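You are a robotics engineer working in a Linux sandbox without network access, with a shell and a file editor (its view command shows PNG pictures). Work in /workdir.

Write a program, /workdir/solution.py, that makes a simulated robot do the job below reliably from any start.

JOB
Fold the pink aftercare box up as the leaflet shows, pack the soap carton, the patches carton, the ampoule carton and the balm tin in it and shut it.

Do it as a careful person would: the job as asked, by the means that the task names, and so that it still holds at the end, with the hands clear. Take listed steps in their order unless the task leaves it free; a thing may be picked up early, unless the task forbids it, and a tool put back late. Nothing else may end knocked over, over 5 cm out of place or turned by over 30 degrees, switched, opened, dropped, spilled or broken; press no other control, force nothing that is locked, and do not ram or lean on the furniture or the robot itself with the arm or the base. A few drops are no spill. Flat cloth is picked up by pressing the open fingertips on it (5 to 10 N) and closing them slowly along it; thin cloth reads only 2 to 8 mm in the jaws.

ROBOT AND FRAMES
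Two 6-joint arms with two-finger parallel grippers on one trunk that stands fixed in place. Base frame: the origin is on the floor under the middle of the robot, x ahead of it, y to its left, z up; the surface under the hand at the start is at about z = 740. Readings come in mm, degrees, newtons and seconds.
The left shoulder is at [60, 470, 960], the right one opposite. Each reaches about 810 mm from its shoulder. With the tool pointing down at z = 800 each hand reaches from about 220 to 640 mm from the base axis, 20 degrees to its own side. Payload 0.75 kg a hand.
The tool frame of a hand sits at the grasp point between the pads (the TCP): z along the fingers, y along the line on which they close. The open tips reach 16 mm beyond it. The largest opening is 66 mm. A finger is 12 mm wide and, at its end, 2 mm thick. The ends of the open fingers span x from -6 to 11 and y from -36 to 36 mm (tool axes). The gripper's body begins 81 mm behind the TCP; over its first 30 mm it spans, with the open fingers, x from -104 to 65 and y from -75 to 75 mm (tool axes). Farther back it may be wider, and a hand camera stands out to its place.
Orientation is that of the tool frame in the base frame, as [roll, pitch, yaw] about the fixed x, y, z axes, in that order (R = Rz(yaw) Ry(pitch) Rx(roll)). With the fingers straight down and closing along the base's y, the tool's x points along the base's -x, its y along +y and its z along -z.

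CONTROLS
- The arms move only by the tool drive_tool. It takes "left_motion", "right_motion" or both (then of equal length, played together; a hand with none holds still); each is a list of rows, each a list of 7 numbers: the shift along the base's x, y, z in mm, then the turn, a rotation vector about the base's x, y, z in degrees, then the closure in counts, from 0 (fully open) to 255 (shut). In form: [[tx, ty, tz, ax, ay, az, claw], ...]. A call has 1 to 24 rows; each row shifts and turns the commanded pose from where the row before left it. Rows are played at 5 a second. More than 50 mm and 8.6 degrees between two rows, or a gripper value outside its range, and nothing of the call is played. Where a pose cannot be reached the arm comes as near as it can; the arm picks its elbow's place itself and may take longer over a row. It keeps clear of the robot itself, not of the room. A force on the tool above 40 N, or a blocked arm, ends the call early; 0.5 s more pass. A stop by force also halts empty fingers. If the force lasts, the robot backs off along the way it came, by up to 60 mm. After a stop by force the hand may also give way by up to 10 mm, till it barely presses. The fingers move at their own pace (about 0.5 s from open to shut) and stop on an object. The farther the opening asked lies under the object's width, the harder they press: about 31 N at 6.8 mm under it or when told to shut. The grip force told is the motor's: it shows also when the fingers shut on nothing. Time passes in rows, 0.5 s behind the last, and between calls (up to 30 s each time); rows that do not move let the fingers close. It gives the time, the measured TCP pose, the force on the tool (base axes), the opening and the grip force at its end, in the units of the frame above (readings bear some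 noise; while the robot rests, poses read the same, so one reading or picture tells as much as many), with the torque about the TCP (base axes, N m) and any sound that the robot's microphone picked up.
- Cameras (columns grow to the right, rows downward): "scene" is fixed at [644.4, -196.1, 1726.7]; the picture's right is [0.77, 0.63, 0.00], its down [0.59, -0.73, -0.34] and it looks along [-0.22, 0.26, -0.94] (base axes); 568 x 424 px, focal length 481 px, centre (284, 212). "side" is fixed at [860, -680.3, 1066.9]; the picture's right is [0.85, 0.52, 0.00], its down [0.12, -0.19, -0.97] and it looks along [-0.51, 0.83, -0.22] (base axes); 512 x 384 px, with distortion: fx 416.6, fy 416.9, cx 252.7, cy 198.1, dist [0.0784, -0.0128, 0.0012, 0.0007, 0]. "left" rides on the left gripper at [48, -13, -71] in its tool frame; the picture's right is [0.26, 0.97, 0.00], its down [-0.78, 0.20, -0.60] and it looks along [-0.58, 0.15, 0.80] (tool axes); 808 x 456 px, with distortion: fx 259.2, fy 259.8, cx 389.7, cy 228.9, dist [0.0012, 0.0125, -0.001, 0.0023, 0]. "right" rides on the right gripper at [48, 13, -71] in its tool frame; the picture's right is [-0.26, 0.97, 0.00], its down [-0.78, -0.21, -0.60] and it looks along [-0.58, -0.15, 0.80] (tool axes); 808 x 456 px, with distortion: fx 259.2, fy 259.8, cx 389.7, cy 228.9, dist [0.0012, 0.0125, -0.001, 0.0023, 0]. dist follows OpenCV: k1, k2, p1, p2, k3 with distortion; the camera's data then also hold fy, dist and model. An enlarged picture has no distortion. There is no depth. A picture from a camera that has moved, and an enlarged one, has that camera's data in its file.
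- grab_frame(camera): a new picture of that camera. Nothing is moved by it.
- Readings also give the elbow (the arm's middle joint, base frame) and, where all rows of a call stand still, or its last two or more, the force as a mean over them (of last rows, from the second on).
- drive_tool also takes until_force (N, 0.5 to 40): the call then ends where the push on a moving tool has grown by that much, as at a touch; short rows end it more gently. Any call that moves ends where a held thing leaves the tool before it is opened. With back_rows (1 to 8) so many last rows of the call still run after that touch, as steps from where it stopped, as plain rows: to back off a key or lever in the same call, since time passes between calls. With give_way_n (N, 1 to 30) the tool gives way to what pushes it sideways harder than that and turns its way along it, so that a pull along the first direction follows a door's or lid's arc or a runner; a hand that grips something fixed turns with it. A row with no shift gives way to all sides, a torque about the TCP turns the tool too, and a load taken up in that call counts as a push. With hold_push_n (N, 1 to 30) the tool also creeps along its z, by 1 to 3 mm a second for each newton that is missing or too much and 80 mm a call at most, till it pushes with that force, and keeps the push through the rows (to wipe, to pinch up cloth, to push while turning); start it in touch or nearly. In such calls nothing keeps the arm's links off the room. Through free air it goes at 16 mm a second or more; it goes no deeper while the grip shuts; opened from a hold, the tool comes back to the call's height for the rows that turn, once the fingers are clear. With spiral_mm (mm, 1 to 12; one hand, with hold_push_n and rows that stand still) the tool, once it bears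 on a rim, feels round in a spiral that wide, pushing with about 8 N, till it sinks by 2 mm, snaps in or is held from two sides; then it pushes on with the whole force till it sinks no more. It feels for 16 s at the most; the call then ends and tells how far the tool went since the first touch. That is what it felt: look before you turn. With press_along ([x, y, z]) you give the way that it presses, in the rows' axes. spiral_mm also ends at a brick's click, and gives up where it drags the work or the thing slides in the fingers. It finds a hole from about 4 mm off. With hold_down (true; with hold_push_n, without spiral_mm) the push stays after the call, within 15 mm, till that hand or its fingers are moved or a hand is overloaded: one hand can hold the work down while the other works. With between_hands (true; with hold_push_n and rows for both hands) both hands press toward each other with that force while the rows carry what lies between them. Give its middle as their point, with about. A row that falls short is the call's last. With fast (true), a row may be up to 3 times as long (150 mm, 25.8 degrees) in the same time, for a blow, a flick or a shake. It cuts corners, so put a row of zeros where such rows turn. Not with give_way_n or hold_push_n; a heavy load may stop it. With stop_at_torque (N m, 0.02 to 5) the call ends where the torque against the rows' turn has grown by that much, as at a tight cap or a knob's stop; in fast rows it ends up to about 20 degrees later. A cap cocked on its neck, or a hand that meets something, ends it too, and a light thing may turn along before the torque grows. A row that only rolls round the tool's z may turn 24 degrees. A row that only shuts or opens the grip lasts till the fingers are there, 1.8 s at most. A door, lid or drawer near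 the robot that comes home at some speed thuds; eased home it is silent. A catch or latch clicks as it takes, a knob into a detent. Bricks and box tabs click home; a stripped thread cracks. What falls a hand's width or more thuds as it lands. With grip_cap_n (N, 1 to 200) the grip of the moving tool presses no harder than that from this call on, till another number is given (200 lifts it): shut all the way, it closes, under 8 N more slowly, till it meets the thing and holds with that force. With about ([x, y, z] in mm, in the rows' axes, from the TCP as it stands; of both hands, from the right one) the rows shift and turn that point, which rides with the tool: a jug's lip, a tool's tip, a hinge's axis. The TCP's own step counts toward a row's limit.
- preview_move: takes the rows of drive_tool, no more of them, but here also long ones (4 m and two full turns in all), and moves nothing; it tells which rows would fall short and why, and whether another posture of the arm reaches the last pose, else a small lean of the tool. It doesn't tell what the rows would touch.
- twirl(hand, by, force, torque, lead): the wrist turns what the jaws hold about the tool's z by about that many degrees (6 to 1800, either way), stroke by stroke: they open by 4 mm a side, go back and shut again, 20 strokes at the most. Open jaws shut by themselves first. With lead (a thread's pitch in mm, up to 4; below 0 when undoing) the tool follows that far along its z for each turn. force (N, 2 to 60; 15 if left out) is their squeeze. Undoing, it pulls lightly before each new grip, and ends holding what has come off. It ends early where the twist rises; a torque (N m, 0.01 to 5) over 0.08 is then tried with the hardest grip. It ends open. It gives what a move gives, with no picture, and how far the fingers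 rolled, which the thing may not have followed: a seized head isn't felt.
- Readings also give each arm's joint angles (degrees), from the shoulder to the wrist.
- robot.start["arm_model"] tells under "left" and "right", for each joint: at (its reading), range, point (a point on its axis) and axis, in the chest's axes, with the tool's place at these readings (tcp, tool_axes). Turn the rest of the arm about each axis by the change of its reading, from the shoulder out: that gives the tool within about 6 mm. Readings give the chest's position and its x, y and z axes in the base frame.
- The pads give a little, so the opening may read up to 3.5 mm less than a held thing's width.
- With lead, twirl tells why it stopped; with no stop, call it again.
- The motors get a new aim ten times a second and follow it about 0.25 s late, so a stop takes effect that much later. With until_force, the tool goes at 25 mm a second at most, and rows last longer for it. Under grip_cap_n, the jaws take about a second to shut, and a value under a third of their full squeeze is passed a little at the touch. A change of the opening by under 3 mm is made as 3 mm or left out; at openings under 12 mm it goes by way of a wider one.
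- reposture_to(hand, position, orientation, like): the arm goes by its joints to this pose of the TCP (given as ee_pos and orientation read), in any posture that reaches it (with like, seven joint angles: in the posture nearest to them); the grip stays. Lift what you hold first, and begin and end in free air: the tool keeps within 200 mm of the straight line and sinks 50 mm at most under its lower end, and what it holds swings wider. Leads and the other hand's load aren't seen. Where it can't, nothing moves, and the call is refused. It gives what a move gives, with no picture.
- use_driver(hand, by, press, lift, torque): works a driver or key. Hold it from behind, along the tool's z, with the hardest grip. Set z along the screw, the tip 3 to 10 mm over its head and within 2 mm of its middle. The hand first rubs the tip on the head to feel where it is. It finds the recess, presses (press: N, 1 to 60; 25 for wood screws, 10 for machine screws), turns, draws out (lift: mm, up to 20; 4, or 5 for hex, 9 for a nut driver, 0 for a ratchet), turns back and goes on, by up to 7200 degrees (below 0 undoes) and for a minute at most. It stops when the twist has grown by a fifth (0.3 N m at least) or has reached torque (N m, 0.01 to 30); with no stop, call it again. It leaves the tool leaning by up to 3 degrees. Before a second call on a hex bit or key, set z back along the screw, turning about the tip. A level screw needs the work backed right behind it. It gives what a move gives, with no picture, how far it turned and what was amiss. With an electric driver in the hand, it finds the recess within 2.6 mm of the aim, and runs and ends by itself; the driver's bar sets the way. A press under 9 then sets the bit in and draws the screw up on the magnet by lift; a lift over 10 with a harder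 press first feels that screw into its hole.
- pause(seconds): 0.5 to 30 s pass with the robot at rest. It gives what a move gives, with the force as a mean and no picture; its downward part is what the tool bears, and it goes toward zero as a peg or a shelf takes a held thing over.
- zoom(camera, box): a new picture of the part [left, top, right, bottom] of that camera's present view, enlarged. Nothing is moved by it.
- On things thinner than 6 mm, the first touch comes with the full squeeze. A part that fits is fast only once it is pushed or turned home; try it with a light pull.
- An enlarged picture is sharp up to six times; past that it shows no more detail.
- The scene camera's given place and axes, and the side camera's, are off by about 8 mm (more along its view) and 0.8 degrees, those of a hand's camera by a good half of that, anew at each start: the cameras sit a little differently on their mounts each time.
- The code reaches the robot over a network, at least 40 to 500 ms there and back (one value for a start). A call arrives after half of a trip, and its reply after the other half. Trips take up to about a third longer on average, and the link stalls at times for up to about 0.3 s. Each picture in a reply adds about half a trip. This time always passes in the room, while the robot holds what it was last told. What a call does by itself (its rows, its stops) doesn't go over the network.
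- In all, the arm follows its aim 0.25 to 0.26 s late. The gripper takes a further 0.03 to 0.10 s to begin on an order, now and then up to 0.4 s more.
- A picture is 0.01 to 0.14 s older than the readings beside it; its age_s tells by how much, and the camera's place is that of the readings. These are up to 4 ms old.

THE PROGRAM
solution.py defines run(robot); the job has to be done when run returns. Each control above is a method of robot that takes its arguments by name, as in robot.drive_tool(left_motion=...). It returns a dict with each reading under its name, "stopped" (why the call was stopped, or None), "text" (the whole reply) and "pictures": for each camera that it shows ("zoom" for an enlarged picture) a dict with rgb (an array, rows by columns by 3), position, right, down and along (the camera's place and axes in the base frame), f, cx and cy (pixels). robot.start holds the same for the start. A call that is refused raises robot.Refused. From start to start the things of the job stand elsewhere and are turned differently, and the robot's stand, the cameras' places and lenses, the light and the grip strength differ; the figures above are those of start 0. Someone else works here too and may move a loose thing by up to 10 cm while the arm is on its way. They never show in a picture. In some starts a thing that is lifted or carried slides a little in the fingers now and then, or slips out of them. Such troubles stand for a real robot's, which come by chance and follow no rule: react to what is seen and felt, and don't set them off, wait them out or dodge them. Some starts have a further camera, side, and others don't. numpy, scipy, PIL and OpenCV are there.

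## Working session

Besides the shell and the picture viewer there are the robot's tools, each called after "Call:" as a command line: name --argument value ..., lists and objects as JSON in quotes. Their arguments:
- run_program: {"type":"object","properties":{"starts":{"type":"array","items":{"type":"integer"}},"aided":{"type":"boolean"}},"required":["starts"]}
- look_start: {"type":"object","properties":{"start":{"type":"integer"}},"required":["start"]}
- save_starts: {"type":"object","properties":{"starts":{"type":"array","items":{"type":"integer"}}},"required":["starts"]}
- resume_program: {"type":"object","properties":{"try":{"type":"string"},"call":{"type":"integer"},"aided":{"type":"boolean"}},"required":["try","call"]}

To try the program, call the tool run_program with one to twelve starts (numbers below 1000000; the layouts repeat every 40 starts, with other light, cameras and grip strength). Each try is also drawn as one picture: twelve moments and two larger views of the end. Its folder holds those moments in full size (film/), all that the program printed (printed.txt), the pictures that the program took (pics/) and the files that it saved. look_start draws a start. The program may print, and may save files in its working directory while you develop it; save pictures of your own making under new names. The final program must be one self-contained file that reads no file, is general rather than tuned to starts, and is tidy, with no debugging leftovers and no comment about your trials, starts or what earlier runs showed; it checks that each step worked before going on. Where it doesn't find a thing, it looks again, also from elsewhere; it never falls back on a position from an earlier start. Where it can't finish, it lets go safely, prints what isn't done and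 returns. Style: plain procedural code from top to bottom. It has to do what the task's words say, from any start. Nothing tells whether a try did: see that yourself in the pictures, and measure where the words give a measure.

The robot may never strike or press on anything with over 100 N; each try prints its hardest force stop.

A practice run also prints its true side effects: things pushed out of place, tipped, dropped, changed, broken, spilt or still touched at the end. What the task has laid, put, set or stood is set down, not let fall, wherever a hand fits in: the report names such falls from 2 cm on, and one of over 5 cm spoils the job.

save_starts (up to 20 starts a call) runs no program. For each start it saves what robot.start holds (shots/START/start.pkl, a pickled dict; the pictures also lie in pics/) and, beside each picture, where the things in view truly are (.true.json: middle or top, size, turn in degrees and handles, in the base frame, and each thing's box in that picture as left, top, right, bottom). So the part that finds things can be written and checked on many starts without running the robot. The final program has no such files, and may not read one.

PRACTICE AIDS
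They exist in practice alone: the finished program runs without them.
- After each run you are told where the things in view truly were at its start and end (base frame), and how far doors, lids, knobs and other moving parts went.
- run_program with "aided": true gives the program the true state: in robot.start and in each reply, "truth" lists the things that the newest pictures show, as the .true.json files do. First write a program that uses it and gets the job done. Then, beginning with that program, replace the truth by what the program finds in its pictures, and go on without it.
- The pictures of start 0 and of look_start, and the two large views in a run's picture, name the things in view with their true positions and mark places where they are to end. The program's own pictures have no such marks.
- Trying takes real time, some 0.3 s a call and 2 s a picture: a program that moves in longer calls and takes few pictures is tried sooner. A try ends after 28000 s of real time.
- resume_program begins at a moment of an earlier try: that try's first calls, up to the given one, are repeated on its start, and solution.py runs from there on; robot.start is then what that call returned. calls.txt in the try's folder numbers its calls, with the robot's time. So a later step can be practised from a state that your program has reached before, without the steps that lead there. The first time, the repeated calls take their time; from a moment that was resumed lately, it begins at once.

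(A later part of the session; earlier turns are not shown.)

Call:
run_program --starts '[44,45,46,47,48,49,50,51,52,53,54,55]' --aided true

```text
start 44: the program ran to its end; ended at 1312 s after 567 calls; force stops 0; side effects: care box is still touched; care box back is still touched; picture: runs/089_start44/film.png
truly, at the start (base frame, mm): pink aftercare box middle [357.0, 155.0, 741.0], turned -40.0 degrees; soap carton middle [477.0, -90.0, 758.0], turned -49.0 degrees; pink aftercare box inside top [358.0, 156.0, 743.0], turned -40.0 degrees; patches carton middle [626.0, -93.0, 757.0], turned -49.0 degrees; ampoule carton middle [560.0, -18.0, 757.0], turned -49.0 degrees; balm tin middle [543.0, -165.0, 757.0], turned -49.0 degrees; pink aftercare box back wall middle [416.0, 226.0, 741.0], turned to -0.0 degrees (shut 90.0, open 0.0); pink aftercare box right side middle [442.0, 83.0, 741.0], turned to -0.0 degrees (shut 90.0, open 0.0); pink aftercare box left side middle [271.0, 227.0, 741.0], turned to -0.0 degrees (shut 90.0, open 0.0); pink aftercare box right back ear middle [501.0, 153.0, 741.0], turned to 0.0 degrees (shut 90.0, open 0.0); pink aftercare box front wall middle [297.0, 85.0, 741.0], turned to -0.0 degrees (shut 90.0, open 0.0); pink aftercare box left back ear middle [330.0, 297.0, 741.0], turned to 0.0 degrees (shut 90.0, open 0.0); pink aftercare box lid middle [472.0, 292.0, 741.0], turned to -0.0 degrees (shut 90.0, open 0.0); pink aftercare box wall top middle [278.0, 62.0, 741.0], turned to -0.0 degrees (shut 90.0, open 0.0); pink aftercare box right front ear middle [383.0, 12.0, 741.0], turned to -0.0 degrees (shut 90.0, open 0.0); pink aftercare box left front ear middle [211.0, 157.0, 741.0],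 turned to -0.0 degrees (shut 90.0, open 0.0)
truly, at the end (base frame, mm): pink aftercare box middle [109.0, 208.0, 835.0], turned -106.0 degrees; soap carton middle [477.0, -90.0, 758.0], turned -49.0 degrees; pink aftercare box inside top [111.0, 207.0, 836.0], turned -106.0 degrees; patches carton middle [626.0, -93.0, 757.0], turned -49.0 degrees; ampoule carton middle [560.0, -18.0, 757.0], turned -49.0 degrees; balm tin middle [543.0, -165.0, 757.0], turned -49.0 degrees; pink aftercare box left lid wing middle [312.0, 254.0, 840.0], turned to 23.0 degrees (shut 90.0, open 0.0); pink aftercare box left back ear middle [188.0, 247.0, 861.0], turned to 86.7 degrees (shut 90.0, open 0.0); pink aftercare box lid middle [282.0, 159.0, 833.0], turned to -0.6 degrees (shut 90.0, open 0.0); pink aftercare box lid flap middle [361.0, 137.0, 831.0], turned to 0.6 degrees (shut 90.0, open 0.0); pink aftercare box back wall middle [198.0, 183.0, 834.0], turned to -0.7 degrees (shut 90.0, open 0.0); pink aftercare box left side middle [133.0, 292.0, 860.0], turned to 88.9 degrees (shut 90.0, open 0.0); pink aftercare box right lid wing middle [263.0, 79.0, 852.0], turned to 89.6 degrees (shut 90.0, open 0.0); pink aftercare box right back ear middle [157.0, 133.0, 861.0], turned to 83.3 degrees (shut 90.0, open 0.0); pink aftercare box left front ear middle [64.0, 281.0, 861.0], turned to 89.6 degrees (shut 90.0, open 0.0); pink aftercare box wall top middle [48.0, 225.0, 886.0], turned to 81.2 degrees (shut 90.0, open 0.0)
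truly, parts that move: pink aftercare box back wall turns from 90 (shut) to 0 (open) degrees: -0 at the start, -1.5 to 1.5 on the way, -0.7 at the end; pink aftercare box right side turns from 90 (shut) to 0 (open) degrees: -0 at the start, -0 to 141.1 on the way, 88.9 at the end; pink aftercare box left side turns from 90 (shut) to 0 (open) degrees: -0 at the start, -0 to 140.8 on the way, 88.9 at the end; pink aftercare box right back ear turns from 90 (shut) to 0 (open) degrees: 0 at the start, -13.6 to 143.2 on the way, 83.3 at the end; pink aftercare box front wall turns from 90 (shut) to 0 (open) degrees: -0 at the start, -0.8 to 90.5 on the way, 89.5 at the end; pink aftercare box left back ear turns from 90 (shut) to 0 (open) degrees: 0 at the start, -12.8 to 149.1 on the way, 86.7 at the end; pink aftercare box lid turns from 90 (shut) to 0 (open) degrees: -0 at the start, -3 to 0.8 on the way, -0.6 at the end; pink aftercare box wall top turns from 90 (shut) to 0 (open) degrees: -0 at the start, -1.3 to 84.4 on the way, 81.2 at the end
Could not crease the wings: the box is not to be seen from near
Could not crease the wings: the box is not to be seen from near
Could not crease the wings: the box is not to be seen
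Could not crease the wings: the box is not to be seen
Could not crease the wings: the box is not to be seen

start 45: the program ran to its end; ended at 1777 s after 907 calls; force stops 0; side effects: none; picture: runs/089_start45/film.png
truly, at the start (base frame, mm): pink aftercare box middle [338.0, 89.0, 741.0], turned -21.0 degrees; soap carton middle [477.0, -87.0, 758.0], turned -48.0 degrees; pink aftercare box inside top [339.0, 91.0, 743.0], turned -21.0 degrees; patches carton middle [626.0, -88.0, 757.0], turned -48.0 degrees; ampoule carton middle [559.0, -13.0, 757.0], turned -48.0 degrees; balm tin middle [544.0, -161.0, 757.0], turned -48.0 degrees; pink aftercare box back wall middle [371.0, 176.0, 741.0], turned to -0.0 degrees (shut 90.0, open 0.0); pink aftercare box left side middle [233.0, 129.0, 741.0], turned to -0.0 degrees (shut 90.0, open 0.0); pink aftercare box left back ear middle [266.0, 215.0, 741.0], turned to 0.0 degrees (shut 90.0, open 0.0); pink aftercare box lid middle [402.0, 257.0, 741.0], turned to -0.0 degrees (shut 90.0, open 0.0); pink aftercare box front wall middle [306.0, 3.0, 741.0], turned to -0.0 degrees (shut 90.0, open 0.0); pink aftercare box right side middle [443.0, 50.0, 741.0], turned to -0.0 degrees (shut 90.0, open 0.0); pink aftercare box left lid wing middle [308.0, 296.0, 741.0], turned to 0.0 degrees (shut 90.0, open 0.0); pink aftercare box right back ear middle [475.0, 136.0, 741.0], turned to 0.0 degrees (shut 90.0, open 0.0); pink aftercare box left front ear middle [201.0, 42.0, 741.0], turned to -0.0 degrees (shut 90.0, open 0.0); pink aftercare box wall top middle [295.0, -24.0, 741.0], turned to -0.0 degrees (shut 90.0, open 0.0)
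truly, at the end (base frame, mm): pink aftercare box middle [353.0, 48.0, 741.0], turned -42.0 degrees; soap carton middle [344.0, 93.0, 753.0], turned -42.0 degrees; pink aftercare box inside top [354.0, 50.0, 743.0], turned -42.0 degrees; patches carton middle [399.0, 40.0, 752.0], turned -40.0 degrees; ampoule carton middle [366.0, 8.0, 752.0], turned -41.0 degrees; balm tin middle [312.0, 53.0, 752.0], turned -22.0 degrees; pink aftercare box left lid wing middle [351.0, 171.0, 842.0], turned to 87.4 degrees (shut 90.0, open 0.0); pink aftercare box lid flap middle [418.0, 122.0, 913.0], turned to 51.5 degrees (shut 90.0, open 0.0); pink aftercare box lid middle [425.0, 130.0, 838.0], turned to 42.4 degrees (shut 90.0, open 0.0); pink aftercare box left back ear middle [353.0, 136.0, 768.0], turned to 85.3 degrees (shut 90.0, open 0.0); pink aftercare box left side middle [288.0, 106.0, 767.0], turned to 88.8 degrees (shut 90.0, open 0.0); pink aftercare box back wall middle [410.0, 112.0, 759.0], turned to 42.9 degrees (shut 90.0, open 0.0); pink aftercare box right lid wing middle [475.0, 61.0, 842.0], turned to 87.8 degrees (shut 90.0, open 0.0); pink aftercare box right front ear middle [354.0, -37.0, 768.0], turned to 89.6 degrees (shut 90.0, open 0.0); pink aftercare box left front ear middle [268.0, 39.0, 768.0], turned to 89.6 degrees (shut 90.0, open 0.0); pink aftercare box right back ear middle [440.0, 59.0, 768.0], turned to 85.2 degrees (shut 90.0, open 0.0)
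truly, parts that move: pink aftercare box back wall turns from 90 (shut) to 0 (open) degrees: -0 at the start, -1.2 to 90.5 on the way, 42.9 at the end; pink aftercare box left side turns from 90 (shut) to 0 (open) degrees: -0 at the start, -0 to 141.2 on the way, 88.8 at the end; pink aftercare box left back ear turns from 90 (shut) to 0 (open) degrees: 0 at the start, -13.7 to 146.2 on the way, 85.3 at the end; pink aftercare box lid turns from 90 (shut) to 0 (open) degrees: -0 at the start, -0.7 to 74.6 on the way, 42.4 at the end; pink aftercare box front wall turns from 90 (shut) to 0 (open) degrees: -0 at the start, -0.1 to 90.6 on the way, 89.6 at the end; pink aftercare box right side turns from 90 (shut) to 0 (open) degrees: -0 at the start, -0 to 143.1 on the way, 88.8 at the end; pink aftercare box left lid wing turns from 90 (shut) to 0 (open) degrees: 0 at the start, 0 to 148.9 on the way, 87.4 at the end; pink aftercare box right back ear turns from 90 (shut) to 0 (open) degrees: 0 at the start, -19.1 to 145 on the way, 85.2 at the end
Could not shut the lid: the right hand meets resistance
Could not shut the lid: the box is not to be seen from near
Could not shut the lid: the box is not to be seen from near
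Could not shut the lid: the lid meets resistance
Could not shut the lid: the lid meets resistance

start 46: the program ran to its end; ended at 1979 s after 929 calls; force stops 0; side effects: none; picture: runs/089_start46/film.png
truly, at the start (base frame, mm): pink aftercare box middle [324.0, 99.0, 741.0], turned -21.0 degrees; soap carton middle [466.0, -103.0, 758.0], turned -33.0 degrees; pink aftercare box inside top [325.0, 100.0, 743.0], turned -21.0 degrees; patches carton middle [610.0, -66.0, 757.0], turned -33.0 degrees; ampoule carton middle [526.0, -11.0, 757.0], turned -33.0 degrees; balm tin middle [549.0, -158.0, 757.0], turned -33.0 degrees; pink aftercare box back wall middle [357.0, 185.0, 741.0], turned to -0.0 degrees (shut 90.0, open 0.0); pink aftercare box right back ear middle [461.0, 144.0, 741.0], turned to 0.0 degrees (shut 90.0, open 0.0); pink aftercare box lid middle [388.0, 266.0, 741.0], turned to -0.0 degrees (shut 90.0, open 0.0); pink aftercare box right side middle [429.0, 58.0, 741.0], turned to -0.0 degrees (shut 90.0, open 0.0); pink aftercare box right lid wing middle [484.0, 232.0, 741.0], turned to 0.0 degrees (shut 90.0, open 0.0); pink aftercare box left back ear middle [252.0, 224.0, 741.0], turned to 0.0 degrees (shut 90.0, open 0.0); pink aftercare box left side middle [219.0, 139.0, 741.0], turned to -0.0 degrees (shut 90.0, open 0.0); pink aftercare box left lid wing middle [295.0, 305.0, 741.0], turned to 0.0 degrees (shut 90.0, open 0.0); pink aftercare box front wall middle [291.0, 12.0, 741.0], turned to -0.0 degrees (shut 90.0, open 0.0); pink aftercare box lid flap middle [418.0, 343.0, 741.0], turned to 0.0 degrees (shut 90.0, open 0.0)
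truly, at the end (base frame, mm): pink aftercare box middle [342.0, 50.0, 741.0], turned -43.0 degrees; soap carton middle [337.0, 93.0, 753.0], turned -43.0 degrees; pink aftercare box inside top [343.0, 51.0, 743.0], turned -43.0 degrees; patches carton middle [387.0, 44.0, 752.0], turned -40.0 degrees; ampoule carton middle [356.0, 7.0, 752.0], turned -42.0 degrees; balm tin middle [302.0, 51.0, 752.0], turned -17.0 degrees; pink aftercare box left lid wing middle [325.0, 151.0, 838.0], turned to 89.5 degrees (shut 90.0, open 0.0); pink aftercare box lid flap middle [375.0, 84.0, 914.0], turned to 31.1 degrees (shut 90.0, open 0.0); pink aftercare box lid middle [398.0, 108.0, 841.0], turned to 54.4 degrees (shut 90.0, open 0.0); pink aftercare box left back ear middle [344.0, 135.0, 766.0], turned to 88.4 degrees (shut 90.0, open 0.0); pink aftercare box left side middle [280.0, 109.0, 767.0], turned to 91.5 degrees (shut 90.0, open 0.0); pink aftercare box back wall middle [399.0, 109.0, 762.0], turned to 51.9 degrees (shut 90.0, open 0.0); pink aftercare box right lid wing middle [444.0, 38.0, 838.0], turned to 89.5 degrees (shut 90.0, open 0.0); pink aftercare box right back ear middle [428.0, 57.0, 766.0], turned to 88.4 degrees (shut 90.0, open 0.0); pink aftercare box right front ear middle [340.0, -35.0, 766.0], turned to 89.6 degrees (shut 90.0, open 0.0); pink aftercare box left front ear middle [257.0, 42.0, 766.0], turned to 89.6 degrees (shut 90.0, open 0.0)
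truly, parts that move: pink aftercare box back wall turns from 90 (shut) to 0 (open) degrees: -0 at the start, -1.4 to 90.5 on the way, 51.9 at the end; pink aftercare box right back ear turns from 90 (shut) to 0 (open) degrees: 0 at the start, -20.1 to 148 on the way, 88.4 at the end; pink aftercare box lid turns from 90 (shut) to 0 (open) degrees: -0 at the start, -0.7 to 90.4 on the way, 54.4 at the end; pink aftercare box right side turns from 90 (shut) to 0 (open) degrees: -0 at the start, -0 to 143.4 on the way, 91.5 at the end; pink aftercare box right lid wing turns from 90 (shut) to 0 (open) degrees: 0 at the start, 0 to 154.3 on the way, 89.5 at the end; pink aftercare box left back ear turns from 90 (shut) to 0 (open) degrees: 0 at the start, -12.3 to 144 on the way, 88.4 at the end; pink aftercare box left side turns from 90 (shut) to 0 (open) degrees: -0 at the start, -0 to 140.5 on the way, 91.5 at the end; pink aftercare box left lid wing turns from 90 (shut) to 0 (open) degrees: 0 at the start, 0 to 155.3 on the way, 89.5 at the end
Could not shut the lid: the right hand meets resistance
Could not shut the lid: the box is not to be seen from near
Could not shut the lid: the lid meets resistance
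Could not shut the lid: the lid meets resistance
Could not shut the lid: the lid meets resistance

start 47: the program ran to its end; ended at 1694 s after 848 calls; force stops 0; side effects: none; picture: runs/089_start47/film.png
truly, at the start (base frame, mm): pink aftercare box middle [324.0, 109.0, 741.0], turned -37.0 degrees; soap carton middle [486.0, -103.0, 758.0], turned -45.0 degrees; pink aftercare box inside top [325.0, 111.0, 743.0], turned -37.0 degrees; patches carton middle [634.0, -97.0, 757.0], turned -45.0 degrees; ampoule carton middle [564.0, -26.0, 757.0], turned -45.0 degrees; balm tin middle [556.0, -174.0, 757.0], turned -45.0 degrees; pink aftercare box back wall middle [379.0, 183.0, 741.0], turned to -0.0 degrees (shut 90.0, open 0.0); pink aftercare box lid middle [432.0, 252.0, 741.0], turned to -0.0 degrees (shut 90.0, open 0.0); pink aftercare box left back ear middle [290.0, 250.0, 741.0], turned to 0.0 degrees (shut 90.0, open 0.0); pink aftercare box right back ear middle [468.0, 115.0, 741.0], turned to 0.0 degrees (shut 90.0, open 0.0); pink aftercare box left lid wing middle [353.0, 316.0, 741.0], turned to 0.0 degrees (shut 90.0, open 0.0); pink aftercare box right lid wing middle [514.0, 194.0, 741.0], turned to 0.0 degrees (shut 90.0, open 0.0); pink aftercare box left side middle [234.0, 177.0, 741.0], turned to -0.0 degrees (shut 90.0, open 0.0); pink aftercare box right side middle [413.0, 42.0, 741.0], turned to -0.0 degrees (shut 90.0, open 0.0); pink aftercare box right front ear middle [357.0, -32.0, 741.0], turned to -0.0 degrees (shut 90.0, open 0.0); pink aftercare box lid flap middle [481.0, 318.0, 741.0], turned to 0.0 degrees (shut 90.0, open 0.0)
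truly, at the end (base frame, mm): pink aftercare box middle [346.0, 52.0, 741.0], turned -43.0 degrees; soap carton middle [340.0, 95.0, 753.0], turned -43.0 degrees; pink aftercare box inside top [347.0, 53.0, 743.0], turned -43.0 degrees; patches carton middle [397.0, 45.0, 752.0], turned -42.0 degrees; ampoule carton middle [363.0, 8.0, 752.0], turned -42.0 degrees; balm tin middle [304.0, 58.0, 752.0], turned -30.0 degrees; pink aftercare box left lid wing middle [368.0, 197.0, 834.0], turned to 91.4 degrees (shut 90.0, open 0.0); pink aftercare box lid flap middle [453.0, 169.0, 897.0], turned to 46.4 degrees (shut 90.0, open 0.0); pink aftercare box lid middle [439.0, 154.0, 823.0], turned to 32.7 degrees (shut 90.0, open 0.0); pink aftercare box left back ear middle [346.0, 139.0, 768.0], turned to 87.1 degrees (shut 90.0, open 0.0); pink aftercare box left side middle [282.0, 111.0, 767.0], turned to 88.8 degrees (shut 90.0, open 0.0); pink aftercare box right lid wing middle [489.0, 87.0, 834.0], turned to 91.0 degrees (shut 90.0, open 0.0); pink aftercare box back wall middle [406.0, 117.0, 755.0], turned to 30.7 degrees (shut 90.0, open 0.0); pink aftercare box right front ear middle [345.0, -34.0, 768.0], turned to 89.6 degrees (shut 90.0, open 0.0); pink aftercare box right back ear middle [433.0, 61.0, 768.0], turned to 85.5 degrees (shut 90.0, open 0.0); pink aftercare box left front ear middle [260.0, 44.0, 768.0], turned to 89.6 degrees (shut 90.0, open 0.0)
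truly, parts that move: pink aftercare box back wall turns from 90 (shut) to 0 (open) degrees: -0 at the start, -2 to 90.5 on the way, 30.7 at the end; pink aftercare box lid turns from 90 (shut) to 0 (open) degrees: -0 at the start, -0.8 to 75.3 on the way, 32.7 at the end; pink aftercare box left back ear turns from 90 (shut) to 0 (open) degrees: 0 at the start, -14.2 to 149 on the way, 87.1 at the end; pink aftercare box right back ear turns from 90 (shut) to 0 (open) degrees: 0 at the start, -18.7 to 146.4 on the way, 85.5 at the end; pink aftercare box left lid wing turns from 90 (shut) to 0 (open) degrees: 0 at the start, 0 to 155.2 on the way, 91.4 at the end; pink aftercare box right lid wing turns from 90 (shut) to 0 (open) degrees: 0 at the start, 0 to 154.8 on the way, 91 at the end; pink aftercare box left side turns from 90 (shut) to 0 (open) degrees: -0 at the start, -0 to 141.4 on the way, 88.8 at the end; pink aftercare box right side turns from 90 (shut) to 0 (open) degrees: -0 at the start, -0 to 142.9 on the way, 88.7 at the end
Could not shut the lid: the right hand meets resistance
Could not shut the lid: the box is not to be seen from near
Could not shut the lid: the box is not to be seen from near
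Could not shut the lid: the box is not to be seen from near
Could not shut the lid: the box is not to be seen from near

start 48: the program ran to its end; ended at 2460 s after 1235 calls; force stops 0; side effects: none; picture: runs/089_start48/film.png
truly, at the start (base frame, mm): pink aftercare box middle [329.0, 149.0, 741.0], turned -51.0 degrees; soap carton middle [471.0, -97.0, 758.0], turned -32.0 degrees; pink aftercare box inside top [331.0, 151.0, 743.0], turned -51.0 degrees; patches carton middle [614.0, -56.0, 757.0], turned -32.0 degrees; ampoule carton middle [529.0, -3.0, 757.0], turned -32.0 degrees; balm tin middle [556.0, -149.0, 757.0], turned -32.0 degrees; pink aftercare box front wall middle [258.0, 91.0, 741.0], turned to -0.0 degrees (shut 90.0, open 0.0); pink aftercare box wall top middle [236.0, 73.0, 741.0], turned to -0.0 degrees (shut 90.0, open 0.0); pink aftercare box inner wall middle [214.0, 55.0, 741.0], turned to -0.0 degrees (shut 90.0, open 0.0); pink aftercare box left front ear middle [187.0, 178.0, 741.0], turned to -0.0 degrees (shut 90.0, open 0.0); pink aftercare box right front ear middle [329.0, 4.0, 741.0], turned to -0.0 degrees (shut 90.0, open 0.0); pink aftercare box left side middle [258.0, 236.0, 741.0], turned to -0.0 degrees (shut 90.0, open 0.0); pink aftercare box right side middle [400.0, 63.0, 741.0], turned to -0.0 degrees (shut 90.0, open 0.0); pink aftercare box back wall middle [401.0, 208.0, 741.0], turned to -0.0 degrees (shut 90.0, open 0.0); pink aftercare box left back ear middle [330.0, 294.0, 741.0], turned to 0.0 degrees (shut 90.0, open 0.0); pink aftercare box right back ear middle [471.0, 121.0, 741.0], turned to 0.0 degrees (shut 90.0, open 0.0)
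truly, at the end (base frame, mm): pink aftercare box middle [351.0, 45.0, 741.0], turned -43.0 degrees; soap carton middle [354.0, 98.0, 753.0], turned -42.0 degrees; pink aftercare box inside top [352.0, 46.0, 743.0], turned -43.0 degrees; patches carton middle [409.0, 43.0, 752.0], turned -43.0 degrees; ampoule carton middle [382.0, 14.0, 752.0], turned -41.0 degrees; balm tin middle [321.0, 66.0, 752.0], turned -19.0 degrees; pink aftercare box left lid wing middle [336.0, 147.0, 839.0], turned to 91.1 degrees (shut 90.0, open 0.0); pink aftercare box lid flap middle [383.0, 79.0, 895.0], turned to 87.9 degrees (shut 90.0, open 0.0); pink aftercare box lid middle [408.0, 105.0, 841.0], turned to 54.0 degrees (shut 90.0, open 0.0); pink aftercare box left back ear middle [353.0, 132.0, 767.0], turned to 86.8 degrees (shut 90.0, open 0.0); pink aftercare box left side middle [288.0, 104.0, 767.0], turned to 89.6 degrees (shut 90.0, open 0.0); pink aftercare box back wall middle [408.0, 105.0, 761.0], turned to 50.7 degrees (shut 90.0, open 0.0); pink aftercare box right lid wing middle [454.0, 35.0, 839.0], turned to 91.4 degrees (shut 90.0, open 0.0); pink aftercare box right front ear middle [349.0, -41.0, 767.0], turned to 89.6 degrees (shut 90.0, open 0.0); pink aftercare box right back ear middle [437.0, 52.0, 767.0], turned to 86.8 degrees (shut 90.0, open 0.0); pink aftercare box wall top middle [307.0, -1.0, 794.0], turned to 72.2 degrees (shut 90.0, open 0.0)
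truly, parts that move: pink aftercare box front wall turns from 90 (shut) to 0 (open) degrees: -0 at the start, -0.6 to 90.5 on the way, 89.7 at the end; pink aftercare box wall top turns from 90 (shut) to 0 (open) degrees: -0 at the start, -0.8 to 83.9 on the way, 72.2 at the end; pink aftercare box inner wall turns from 90 (shut) to 0 (open) degrees: -0 at the start, -0.1 to 121 on the way, 106.6 at the end; pink aftercare box left front ear turns from 90 (shut) to 0 (open) degrees: -0 at the start, -13.2 to 131.7 on the way, 89.6 at the end; pink aftercare box right front ear turns from 90 (shut) to 0 (open) degrees: -0 at the start, -19.7 to 132.3 on the way, 89.6 at the end; pink aftercare box left side turns from 90 (shut) to 0 (open) degrees: -0 at the start, -0 to 140.9 on the way, 89.6 at the end; pink aftercare box right side turns from 90 (shut) to 0 (open) degrees: -0 at the start, -0 to 143 on the way, 89.6 at the end; pink aftercare box back wall turns from 90 (shut) to 0 (open) degrees: -0 at the start, -2.6 to 90.5 on the way, 50.7 at the end
Could not fold the back ears in: the left back ear does not stay in
Could not shut the lid: the box is not to be seen from near
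Could not shut the lid: the box is not to be seen from near
Could not shut the lid: the box is not to be seen from near
Could not shut the lid: the box is not to be seen from near
Could not shut the lid: the box is not to be seen from near

start 49: the program ran to its end; ended at 1632 s after 829 calls; force stops 0; side effects: none; picture: runs/089_start49/film.png
truly, at the start (base frame, mm): pink aftercare box middle [319.0, 158.0, 741.0], turned -20.0 degrees; soap carton middle [477.0, -89.0, 758.0], turned -39.0 degrees; pink aftercare box inside top [320.0, 160.0, 743.0], turned -20.0 degrees; patches carton middle [624.0, -66.0, 757.0], turned -39.0 degrees; ampoule carton middle [546.0, -3.0, 757.0], turned -39.0 degrees; balm tin middle [555.0, -152.0, 757.0], turned -39.0 degrees; pink aftercare box back wall middle [351.0, 245.0, 741.0], turned to -0.0 degrees (shut 90.0, open 0.0); pink aftercare box right side middle [424.0, 119.0, 741.0], turned to -0.0 degrees (shut 90.0, open 0.0); pink aftercare box right back ear middle [456.0, 205.0, 741.0], turned to 0.0 degrees (shut 90.0, open 0.0); pink aftercare box lid middle [382.0, 326.0, 741.0], turned to -0.0 degrees (shut 90.0, open 0.0); pink aftercare box front wall middle [287.0, 72.0, 741.0], turned to -0.0 degrees (shut 90.0, open 0.0); pink aftercare box right lid wing middle [477.0, 294.0, 741.0], turned to 0.0 degrees (shut 90.0, open 0.0); pink aftercare box right front ear middle [392.0, 32.0, 741.0], turned to -0.0 degrees (shut 90.0, open 0.0); pink aftercare box left side middle [214.0, 197.0, 741.0], turned to -0.0 degrees (shut 90.0, open 0.0); pink aftercare box left back ear middle [246.0, 283.0, 741.0], turned to 0.0 degrees (shut 90.0, open 0.0); pink aftercare box wall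 top middle [277.0, 45.0, 741.0], turned to -0.0 degrees (shut 90.0, open 0.0)
truly, at the end (base frame, mm): pink aftercare box middle [342.0, 39.0, 741.0], turned -43.0 degrees; soap carton middle [333.0, 85.0, 753.0], turned -42.0 degrees; pink aftercare box inside top [343.0, 40.0, 743.0], turned -43.0 degrees; patches carton middle [394.0, 30.0, 752.0], turned -43.0 degrees; ampoule carton middle [359.0, -7.0, 752.0], turned -42.0 degrees; balm tin middle [305.0, 45.0, 752.0], turned -24.0 degrees; pink aftercare box left back ear middle [342.0, 125.0, 767.0], turned to 89.4 degrees (shut 90.0, open 0.0); pink aftercare box left lid wing middle [284.0, 98.0, 774.0], turned to 89.8 degrees (shut 90.0, open 0.0); pink aftercare box left side middle [278.0, 98.0, 767.0], turned to 89.6 degrees (shut 90.0, open 0.0); pink aftercare box back wall middle [388.0, 89.0, 767.0], turned to 87.5 degrees (shut 90.0, open 0.0); pink aftercare box lid middle [347.0, 44.0, 793.0], turned to 92.4 degrees (shut 90.0, open 0.0); pink aftercare box right front ear middle [341.0, -46.0, 767.0], turned to 89.6 degrees (shut 90.0, open 0.0); pink aftercare box right back ear middle [428.0, 46.0, 767.0], turned to 89.4 degrees (shut 90.0, open 0.0); pink aftercare box wall top middle [299.0, -8.0, 793.0], turned to 81.3 degrees (shut 90.0, open 0.0); pink aftercare box left front ear middle [257.0, 31.0, 767.0], turned to 89.6 degrees (shut 90.0, open 0.0); pink aftercare box front wall middle [297.0, -10.0, 767.0], turned to 89.5 degrees (shut 90.0, open 0.0)
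truly, parts that move: pink aftercare box back wall turns from 90 (shut) to 0 (open) degrees: -0 at the start, -1.9 to 90.5 on the way, 87.5 at the end; pink aftercare box right side turns from 90 (shut) to 0 (open) degrees: -0 at the start, -0 to 139.1 on the way, 89.6 at the end; pink aftercare box right back ear turns from 90 (shut) to 0 (open) degrees: 0 at the start, -9.3 to 144.2 on the way, 89.4 at the end; pink aftercare box lid turns from 90 (shut) to 0 (open) degrees: -0 at the start, -0.5 to 93.2 on the way, 92.4 at the end; pink aftercare box front wall turns from 90 (shut) to 0 (open) degrees: -0 at the start, -0.4 to 90.9 on the way, 89.5 at the end; pink aftercare box right lid wing turns from 90 (shut) to 0 (open) degrees: 0 at the start, 0 to 154.3 on the way, 90 at the end; pink aftercare box right front ear turns from 90 (shut) to 0 (open) degrees: -0 at the start, -9.3 to 135.2 on the way, 89.6 at the end; pink aftercare box left side turns from 90 (shut) to 0 (open) degrees: -0 at the start, -0 to 141.8 on the way, 89.6 at the end

start 50: the program ran to its end; ended at 1808 s after 812 calls; force stops 0; side effects: none; picture: runs/089_start50/film.png
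truly, at the start (base frame, mm): pink aftercare box middle [334.0, 114.0, 741.0], turned -63.0 degrees; soap carton middle [483.0, -84.0, 758.0], turned -49.0 degrees; pink aftercare box inside top [335.0, 114.0, 743.0], turned -63.0 degrees; patches carton middle [631.0, -88.0, 757.0], turned -49.0 degrees; ampoule carton middle [566.0, -12.0, 757.0], turned -49.0 degrees; balm tin middle [548.0, -160.0, 757.0], turned -49.0 degrees; pink aftercare box right front ear middle [302.0, -28.0, 741.0], turned to -0.0 degrees (shut 90.0, open 0.0); pink aftercare box left side middle [283.0, 214.0, 741.0], turned to -0.0 degrees (shut 90.0, open 0.0); pink aftercare box back wall middle [416.0, 156.0, 741.0], turned to -0.0 degrees (shut 90.0, open 0.0); pink aftercare box right side middle [385.0, 14.0, 741.0], turned to -0.0 degrees (shut 90.0, open 0.0); aftercare board middle [557.0, -86.0, 744.0], turned -49.0 degrees; pink aftercare box left back ear middle [364.0, 255.0, 741.0], turned to 0.0 degrees (shut 90.0, open 0.0); pink aftercare box front wall middle [251.0, 72.0, 741.0], turned to -0.0 degrees (shut 90.0, open 0.0); pink aftercare box left front ear middle [200.0, 171.0, 741.0], turned to -0.0 degrees (shut 90.0, open 0.0); pink aftercare box wall top middle [226.0, 59.0, 741.0], turned to -0.0 degrees (shut 90.0, open 0.0); pink aftercare box inner wall middle [200.0, 46.0, 741.0], turned to -0.0 degrees (shut 90.0, open 0.0)
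truly, at the end (base frame, mm): pink aftercare box middle [341.0, 44.0, 741.0], turned -42.0 degrees; soap carton middle [335.0, 90.0, 753.0], turned -42.0 degrees; pink aftercare box inside top [342.0, 46.0, 743.0], turned -42.0 degrees; patches carton middle [392.0, 39.0, 752.0], turned -42.0 degrees; ampoule carton middle [360.0, 3.0, 752.0], turned -41.0 degrees; balm tin middle [301.0, 51.0, 752.0], turned -34.0 degrees; pink aftercare box left back ear middle [341.0, 130.0, 767.0], turned to 89.5 degrees (shut 90.0, open 0.0); pink aftercare box left lid wing middle [284.0, 103.0, 770.0], turned to 90.5 degrees (shut 90.0, open 0.0); pink aftercare box left side middle [277.0, 102.0, 767.0], turned to 89.8 degrees (shut 90.0, open 0.0); pink aftercare box back wall middle [387.0, 94.0, 767.0], turned to 87.7 degrees (shut 90.0, open 0.0); pink aftercare box lid middle [346.0, 50.0, 789.0], turned to 95.3 degrees (shut 90.0, open 0.0); pink aftercare box right front ear middle [341.0, -41.0, 767.0], turned to 89.6 degrees (shut 90.0, open 0.0); pink aftercare box right back ear middle [427.0, 52.0, 767.0], turned to 89.5 degrees (shut 90.0, open 0.0); pink aftercare box left front ear middle [256.0, 36.0, 767.0], turned to 89.6 degrees (shut 90.0, open 0.0); pink aftercare box wall top middle [299.0, -3.0, 793.0], turned to 83.5 degrees (shut 90.0, open 0.0); pink aftercare box right side middle [405.0, -14.0, 767.0], turned to 89.8 degrees (shut 90.0, open 0.0)
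truly, parts that move: pink aftercare box right front ear turns from 90 (shut) to 0 (open) degrees: -0 at the start, -8.2 to 134.4 on the way, 89.6 at the end; pink aftercare box left side turns from 90 (shut) to 0 (open) degrees: -0 at the start, -0 to 141.7 on the way, 89.8 at the end; pink aftercare box back wall turns from 90 (shut) to 0 (open) degrees: -0 at the start, -2.1 to 90.5 on the way, 87.7 at the end; pink aftercare box right side turns from 90 (shut) to 0 (open) degrees: -0 at the start, -0 to 138.5 on the way, 89.8 at the end; pink aftercare box left back ear turns from 90 (shut) to 0 (open) degrees: 0 at the start, -14.8 to 145.9 on the way, 89.5 at the end; pink aftercare box front wall turns from 90 (shut) to 0 (open) degrees: -0 at the start, -0.2 to 91.2 on the way, 89.5 at the end; pink aftercare box left front ear turns from 90 (shut) to 0 (open) degrees: -0 at the start, -14.9 to 132.9 on the way, 89.6 at the end; pink aftercare box wall top turns from 90 (shut) to 0 (open) degrees: -0 at the start, -0.2 to 84 on the way, 83.5 at the end

start 51: the program ran to its end; ended at 2038 s after 1030 calls; force stops 0; side effects: none; picture: runs/089_start51/film.png
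truly, at the start (base frame, mm): pink aftercare box middle [328.0, 122.0, 741.0], turned -19.0 degrees; soap carton middle [445.0, -97.0, 758.0], turned -42.0 degrees; pink aftercare box inside top [328.0, 124.0, 743.0], turned -19.0 degrees; patches carton middle [593.0, -82.0, 757.0], turned -42.0 degrees; ampoule carton middle [519.0, -15.0, 757.0], turned -42.0 degrees; balm tin middle [519.0, -164.0, 757.0], turned -42.0 degrees; pink aftercare box inner wall middle [280.0, -19.0, 741.0], turned to -0.0 degrees (shut 90.0, open 0.0); pink aftercare box back wall middle [357.0, 210.0, 741.0], turned to -0.0 degrees (shut 90.0, open 0.0); pink aftercare box wall top middle [289.0, 8.0, 741.0], turned to -0.0 degrees (shut 90.0, open 0.0); pink aftercare box left side middle [222.0, 158.0, 741.0], turned to -0.0 degrees (shut 90.0, open 0.0); pink aftercare box right front ear middle [404.0, -1.0, 741.0], turned to -0.0 degrees (shut 90.0, open 0.0); pink aftercare box front wall middle [298.0, 35.0, 741.0], turned to -0.0 degrees (shut 90.0, open 0.0); pink aftercare box left back ear middle [251.0, 245.0, 741.0], turned to 0.0 degrees (shut 90.0, open 0.0); pink aftercare box right side middle [434.0, 86.0, 741.0], turned to -0.0 degrees (shut 90.0, open 0.0); pink aftercare box right back ear middle [463.0, 173.0, 741.0], turned to 0.0 degrees (shut 90.0, open 0.0); pink aftercare box left front ear middle [192.0, 71.0, 741.0], turned to -0.0 degrees (shut 90.0, open 0.0)
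truly, at the end (base frame, mm): pink aftercare box middle [351.0, 46.0, 741.0], turned -44.0 degrees; soap carton middle [346.0, 92.0, 753.0], turned -44.0 degrees; pink aftercare box inside top [353.0, 48.0, 743.0], turned -44.0 degrees; patches carton middle [395.0, 39.0, 752.0], turned -36.0 degrees; ampoule carton middle [364.0, 10.0, 752.0], turned -44.0 degrees; balm tin middle [310.0, 56.0, 752.0], turned -35.0 degrees; pink aftercare box left lid wing middle [336.0, 148.0, 838.0], turned to 89.5 degrees (shut 90.0, open 0.0); pink aftercare box lid flap middle [385.0, 81.0, 914.0], turned to 30.1 degrees (shut 90.0, open 0.0); pink aftercare box lid middle [408.0, 104.0, 841.0], turned to 54.6 degrees (shut 90.0, open 0.0); pink aftercare box left back ear middle [355.0, 132.0, 766.0], turned to 88.4 degrees (shut 90.0, open 0.0); pink aftercare box left side middle [290.0, 106.0, 767.0], turned to 91.5 degrees (shut 90.0, open 0.0); pink aftercare box back wall middle [409.0, 106.0, 762.0], turned to 51.8 degrees (shut 90.0, open 0.0); pink aftercare box right lid wing middle [453.0, 34.0, 838.0], turned to 89.5 degrees (shut 90.0, open 0.0); pink aftercare box right front ear middle [348.0, -38.0, 766.0], turned to 89.6 degrees (shut 90.0, open 0.0); pink aftercare box left front ear middle [267.0, 40.0, 766.0], turned to 89.6 degrees (shut 90.0, open 0.0); pink aftercare box right back ear middle [437.0, 52.0, 766.0], turned to 88.4 degrees (shut 90.0, open 0.0)
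truly, parts that move: pink aftercare box inner wall turns from 90 (shut) to 0 (open) degrees: -0 at the start, -0.1 to 125.3 on the way, 100.9 at the end; pink aftercare box back wall turns from 90 (shut) to 0 (open) degrees: -0 at the start, -1.5 to 90.5 on the way, 51.8 at the end; pink aftercare box wall top turns from 90 (shut) to 0 (open) degrees: -0 at the start, -1.7 to 86.5 on the way, 78.1 at the end; pink aftercare box left side turns from 90 (shut) to 0 (open) degrees: -0 at the start, -0 to 140.7 on the way, 91.5 at the end; pink aftercare box right front ear turns from 90 (shut) to 0 (open) degrees: -0 at the start, -15.5 to 134.1 on the way, 89.6 at the end; pink aftercare box front wall turns from 90 (shut) to 0 (open) degrees: -0 at the start, -0.5 to 90.5 on the way, 89.6 at the end; pink aftercare box left back ear turns from 90 (shut) to 0 (open) degrees: 0 at the start, -12.8 to 143.9 on the way, 88.4 at the end; pink aftercare box right side turns from 90 (shut) to 0 (open) degrees: -0 at the start, -0 to 141.7 on the way, 91.5 at the end
Trying again: the balm tin has slipped out of the fingers
Trying again: the balm tin has slipped out of the fingers
Could not shut the lid: the lid meets resistance
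Could not shut the lid: the lid meets resistance
Could not shut the lid: the lid meets resistance
Could not shut the lid: the lid meets resistance
Could not shut the lid: the lid meets resistance

start 52: the program ran to its end; ended at 1685 s after 839 calls; force stops 0; side effects: none; picture: runs/089_start52/film.png
truly, at the start (base frame, mm): pink aftercare box middle [319.0, 168.0, 741.0], turned -21.0 degrees; soap carton middle [472.0, -82.0, 758.0], turned -58.0 degrees; pink aftercare box inside top [320.0, 170.0, 743.0], turned -21.0 degrees; patches carton middle [619.0, -107.0, 757.0], turned -58.0 degrees; ampoule carton middle [565.0, -23.0, 757.0], turned -58.0 degrees; balm tin middle [526.0, -166.0, 757.0], turned -58.0 degrees; pink aftercare box right back ear middle [456.0, 214.0, 741.0], turned to 0.0 degrees (shut 90.0, open 0.0); pink aftercare box back wall middle [352.0, 254.0, 741.0], turned to -0.0 degrees (shut 90.0, open 0.0); pink aftercare box right lid wing middle [478.0, 303.0, 741.0], turned to 0.0 degrees (shut 90.0, open 0.0); pink aftercare box lid middle [382.0, 336.0, 741.0], turned to -0.0 degrees (shut 90.0, open 0.0); pink aftercare box inner wall middle [266.0, 28.0, 741.0], turned to -0.0 degrees (shut 90.0, open 0.0); pink aftercare box right side middle [424.0, 129.0, 741.0], turned to -0.0 degrees (shut 90.0, open 0.0); pink aftercare box right front ear middle [391.0, 42.0, 741.0], turned to -0.0 degrees (shut 90.0, open 0.0); pink aftercare box wall top middle [276.0, 55.0, 741.0], turned to -0.0 degrees (shut 90.0, open 0.0); pink aftercare box front wall middle [287.0, 82.0, 741.0], turned to -0.0 degrees (shut 90.0, open 0.0); pink aftercare box lid flap middle [411.0, 413.0, 741.0], turned to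 0.0 degrees (shut 90.0, open 0.0)
truly, at the end (base frame, mm): pink aftercare box middle [343.0, 54.0, 741.0], turned -42.0 degrees; soap carton middle [338.0, 96.0, 753.0], turned -43.0 degrees; pink aftercare box inside top [344.0, 55.0, 743.0], turned -42.0 degrees; patches carton middle [394.0, 53.0, 752.0], turned -42.0 degrees; ampoule carton middle [363.0, 12.0, 752.0], turned -42.0 degrees; balm tin middle [303.0, 58.0, 752.0], turned -42.0 degrees; pink aftercare box left back ear middle [342.0, 140.0, 767.0], turned to 89.5 degrees (shut 90.0, open 0.0); pink aftercare box left lid wing middle [285.0, 112.0, 770.0], turned to 90.7 degrees (shut 90.0, open 0.0); pink aftercare box left side middle [278.0, 112.0, 767.0], turned to 89.8 degrees (shut 90.0, open 0.0); pink aftercare box back wall middle [388.0, 104.0, 767.0], turned to 87.7 degrees (shut 90.0, open 0.0); pink aftercare box lid middle [347.0, 59.0, 789.0], turned to 95.3 degrees (shut 90.0, open 0.0); pink aftercare box right back ear middle [428.0, 62.0, 767.0], turned to 89.5 degrees (shut 90.0, open 0.0); pink aftercare box left front ear middle [258.0, 45.0, 767.0], turned to 89.6 degrees (shut 90.0, open 0.0); pink aftercare box right front ear middle [343.0, -32.0, 767.0], turned to 89.6 degrees (shut 90.0, open 0.0); pink aftercare box wall top middle [300.0, 6.0, 793.0], turned to 80.1 degrees (shut 90.0, open 0.0); pink aftercare box lid flap middle [305.0, 12.0, 765.0], turned to 82.9 degrees (shut 90.0, open 0.0)
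truly, parts that move: pink aftercare box right back ear turns from 90 (shut) to 0 (open) degrees: 0 at the start, -16.2 to 145.8 on the way, 89.5 at the end; pink aftercare box back wall turns from 90 (shut) to 0 (open) degrees: -0 at the start, -1.3 to 90.5 on the way, 87.7 at the end; pink aftercare box right lid wing turns from 90 (shut) to 0 (open) degrees: 0 at the start, 0 to 153.6 on the way, 90.1 at the end; pink aftercare box lid turns from 90 (shut) to 0 (open) degrees: -0 at the start, -0.6 to 95.3 on the way, 95.3 at the end; pink aftercare box inner wall turns from 90 (shut) to 0 (open) degrees: -0 at the start, -0 to 120.2 on the way, 100.3 at the end; pink aftercare box right side turns from 90 (shut) to 0 (open) degrees: -0 at the start, -0 to 142 on the way, 89.8 at the end; pink aftercare box right front ear turns from 90 (shut) to 0 (open) degrees: -0 at the start, -16.2 to 133.3 on the way, 89.6 at the end; pink aftercare box wall top turns from 90 (shut) to 0 (open) degrees: -0 at the start, -0.2 to 82.9 on the way, 80.1 at the end

start 53: the program ran to its end; ended at 1643 s after 811 calls; force stops 0; side effects: none; picture: runs/089_start53/film.png
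truly, at the start (base frame, mm): pink aftercare box middle [356.0, 116.0, 741.0], turned -48.0 degrees; soap carton middle [468.0, -81.0, 758.0], turned -48.0 degrees; pink aftercare box inside top [357.0, 117.0, 743.0], turned -48.0 degrees; patches carton middle [616.0, -83.0, 757.0], turned -48.0 degrees; ampoule carton middle [550.0, -8.0, 757.0], turned -48.0 degrees; balm tin middle [534.0, -156.0, 757.0], turned -48.0 degrees; pink aftercare box front wall middle [288.0, 54.0, 741.0], turned to -0.0 degrees (shut 90.0, open 0.0); pink aftercare box right front ear middle [362.0, -29.0, 741.0], turned to -0.0 degrees (shut 90.0, open 0.0); pink aftercare box wall top middle [266.0, 35.0, 741.0], turned to -0.0 degrees (shut 90.0, open 0.0); pink aftercare box left side middle [281.0, 199.0, 741.0], turned to -0.0 degrees (shut 90.0, open 0.0); pink aftercare box right side middle [431.0, 32.0, 741.0], turned to -0.0 degrees (shut 90.0, open 0.0); pink aftercare box back wall middle [425.0, 178.0, 741.0], turned to -0.0 degrees (shut 90.0, open 0.0); pink aftercare box inner wall middle [245.0, 16.0, 741.0], turned to -0.0 degrees (shut 90.0, open 0.0); pink aftercare box left front ear middle [213.0, 137.0, 741.0], turned to -0.0 degrees (shut 90.0, open 0.0); pink aftercare box left back ear middle [349.0, 260.0, 741.0], turned to 0.0 degrees (shut 90.0, open 0.0); pink aftercare box right back ear middle [499.0, 94.0, 741.0], turned to 0.0 degrees (shut 90.0, open 0.0)
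truly, at the end (base frame, mm): pink aftercare box middle [344.0, 49.0, 741.0], turned -42.0 degrees; soap carton middle [339.0, 95.0, 753.0], turned -43.0 degrees; pink aftercare box inside top [345.0, 50.0, 743.0], turned -42.0 degrees; patches carton middle [394.0, 41.0, 752.0], turned -42.0 degrees; ampoule carton middle [358.0, 7.0, 752.0], turned -42.0 degrees; balm tin middle [303.0, 56.0, 752.0], turned -34.0 degrees; pink aftercare box left back ear middle [343.0, 135.0, 767.0], turned to 89.5 degrees (shut 90.0, open 0.0); pink aftercare box left lid wing middle [286.0, 108.0, 770.0], turned to 89.8 degrees (shut 90.0, open 0.0); pink aftercare box left side middle [279.0, 107.0, 767.0], turned to 89.8 degrees (shut 90.0, open 0.0); pink aftercare box back wall middle [389.0, 99.0, 767.0], turned to 87.7 degrees (shut 90.0, open 0.0); pink aftercare box lid middle [348.0, 54.0, 789.0], turned to 95.2 degrees (shut 90.0, open 0.0); pink aftercare box right front ear middle [344.0, -36.0, 767.0], turned to 89.6 degrees (shut 90.0, open 0.0); pink aftercare box right back ear middle [429.0, 57.0, 767.0], turned to 89.5 degrees (shut 90.0, open 0.0); pink aftercare box left front ear middle [259.0, 40.0, 767.0], turned to 89.6 degrees (shut 90.0, open 0.0); pink aftercare box wall top middle [301.0, 2.0, 793.0], turned to 82.8 degrees (shut 90.0, open 0.0); pink aftercare box lid flap middle [306.0, 8.0, 765.0], turned to 83.0 degrees (shut 90.0, open 0.0)
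truly, parts that move: pink aftercare box front wall turns from 90 (shut) to 0 (open) degrees: -0 at the start, -0.1 to 91 on the way, 89.6 at the end; pink aftercare box right front ear turns from 90 (shut) to 0 (open) degrees: -0 at the start, -6.6 to 133.4 on the way, 89.6 at the end; pink aftercare box wall top turns from 90 (shut) to 0 (open) degrees: -0 at the start, -0.4 to 84.5 on the way, 82.8 at the end; pink aftercare box left side turns from 90 (shut) to 0 (open) degrees: -0 at the start, -0 to 141.6 on the way, 89.8 at the end; pink aftercare box right side turns from 90 (shut) to 0 (open) degrees: -0 at the start, -0 to 136.9 on the way, 89.7 at the end; pink aftercare box back wall turns from 90 (shut) to 0 (open) degrees: -0 at the start, -1.3 to 90.5 on the way, 87.7 at the end; pink aftercare box inner wall turns from 90 (shut) to 0 (open) degrees: -0 at the start, -0 to 120.4 on the way, 97.7 at the end; pink aftercare box left front ear turns from 90 (shut) to 0 (open) degrees: -0 at the start, -14.5 to 134.7 on the way, 89.6 at the end

start 54: the program ran to its end; ended at 2305 s after 1124 calls; force stops 0; side effects: none; picture: runs/089_start54/film.png
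truly, at the start (base frame, mm): pink aftercare box middle [320.0, 116.0, 741.0], turned -22.0 degrees; soap carton middle [475.0, -48.0, 758.0], turned -54.0 degrees; pink aftercare box inside top [320.0, 117.0, 743.0], turned -22.0 degrees; patches carton middle [623.0, -64.0, 757.0], turned -54.0 degrees; ampoule carton middle [563.0, 17.0, 757.0], turned -54.0 degrees; balm tin middle [534.0, -129.0, 757.0], turned -54.0 degrees; pink aftercare box right front ear middle [389.0, -12.0, 741.0], turned to -0.0 degrees (shut 90.0, open 0.0); aftercare board middle [549.0, -56.0, 744.0], turned -54.0 degrees; pink aftercare box inner wall middle [264.0, -23.0, 741.0], turned to -0.0 degrees (shut 90.0, open 0.0); pink aftercare box back wall middle [354.0, 201.0, 741.0], turned to -0.0 degrees (shut 90.0, open 0.0); pink aftercare box wall top middle [274.0, 3.0, 741.0], turned to -0.0 degrees (shut 90.0, open 0.0); pink aftercare box left side middle [215.0, 158.0, 741.0], turned to -0.0 degrees (shut 90.0, open 0.0); pink aftercare box left back ear middle [250.0, 243.0, 741.0], turned to 0.0 degrees (shut 90.0, open 0.0); pink aftercare box right side middle [424.0, 74.0, 741.0], turned to -0.0 degrees (shut 90.0, open 0.0); pink aftercare box front wall middle [285.0, 30.0, 741.0], turned to -0.0 degrees (shut 90.0, open 0.0); pink aftercare box right back ear middle [458.0, 159.0, 741.0], turned to 0.0 degrees (shut 90.0, open 0.0)
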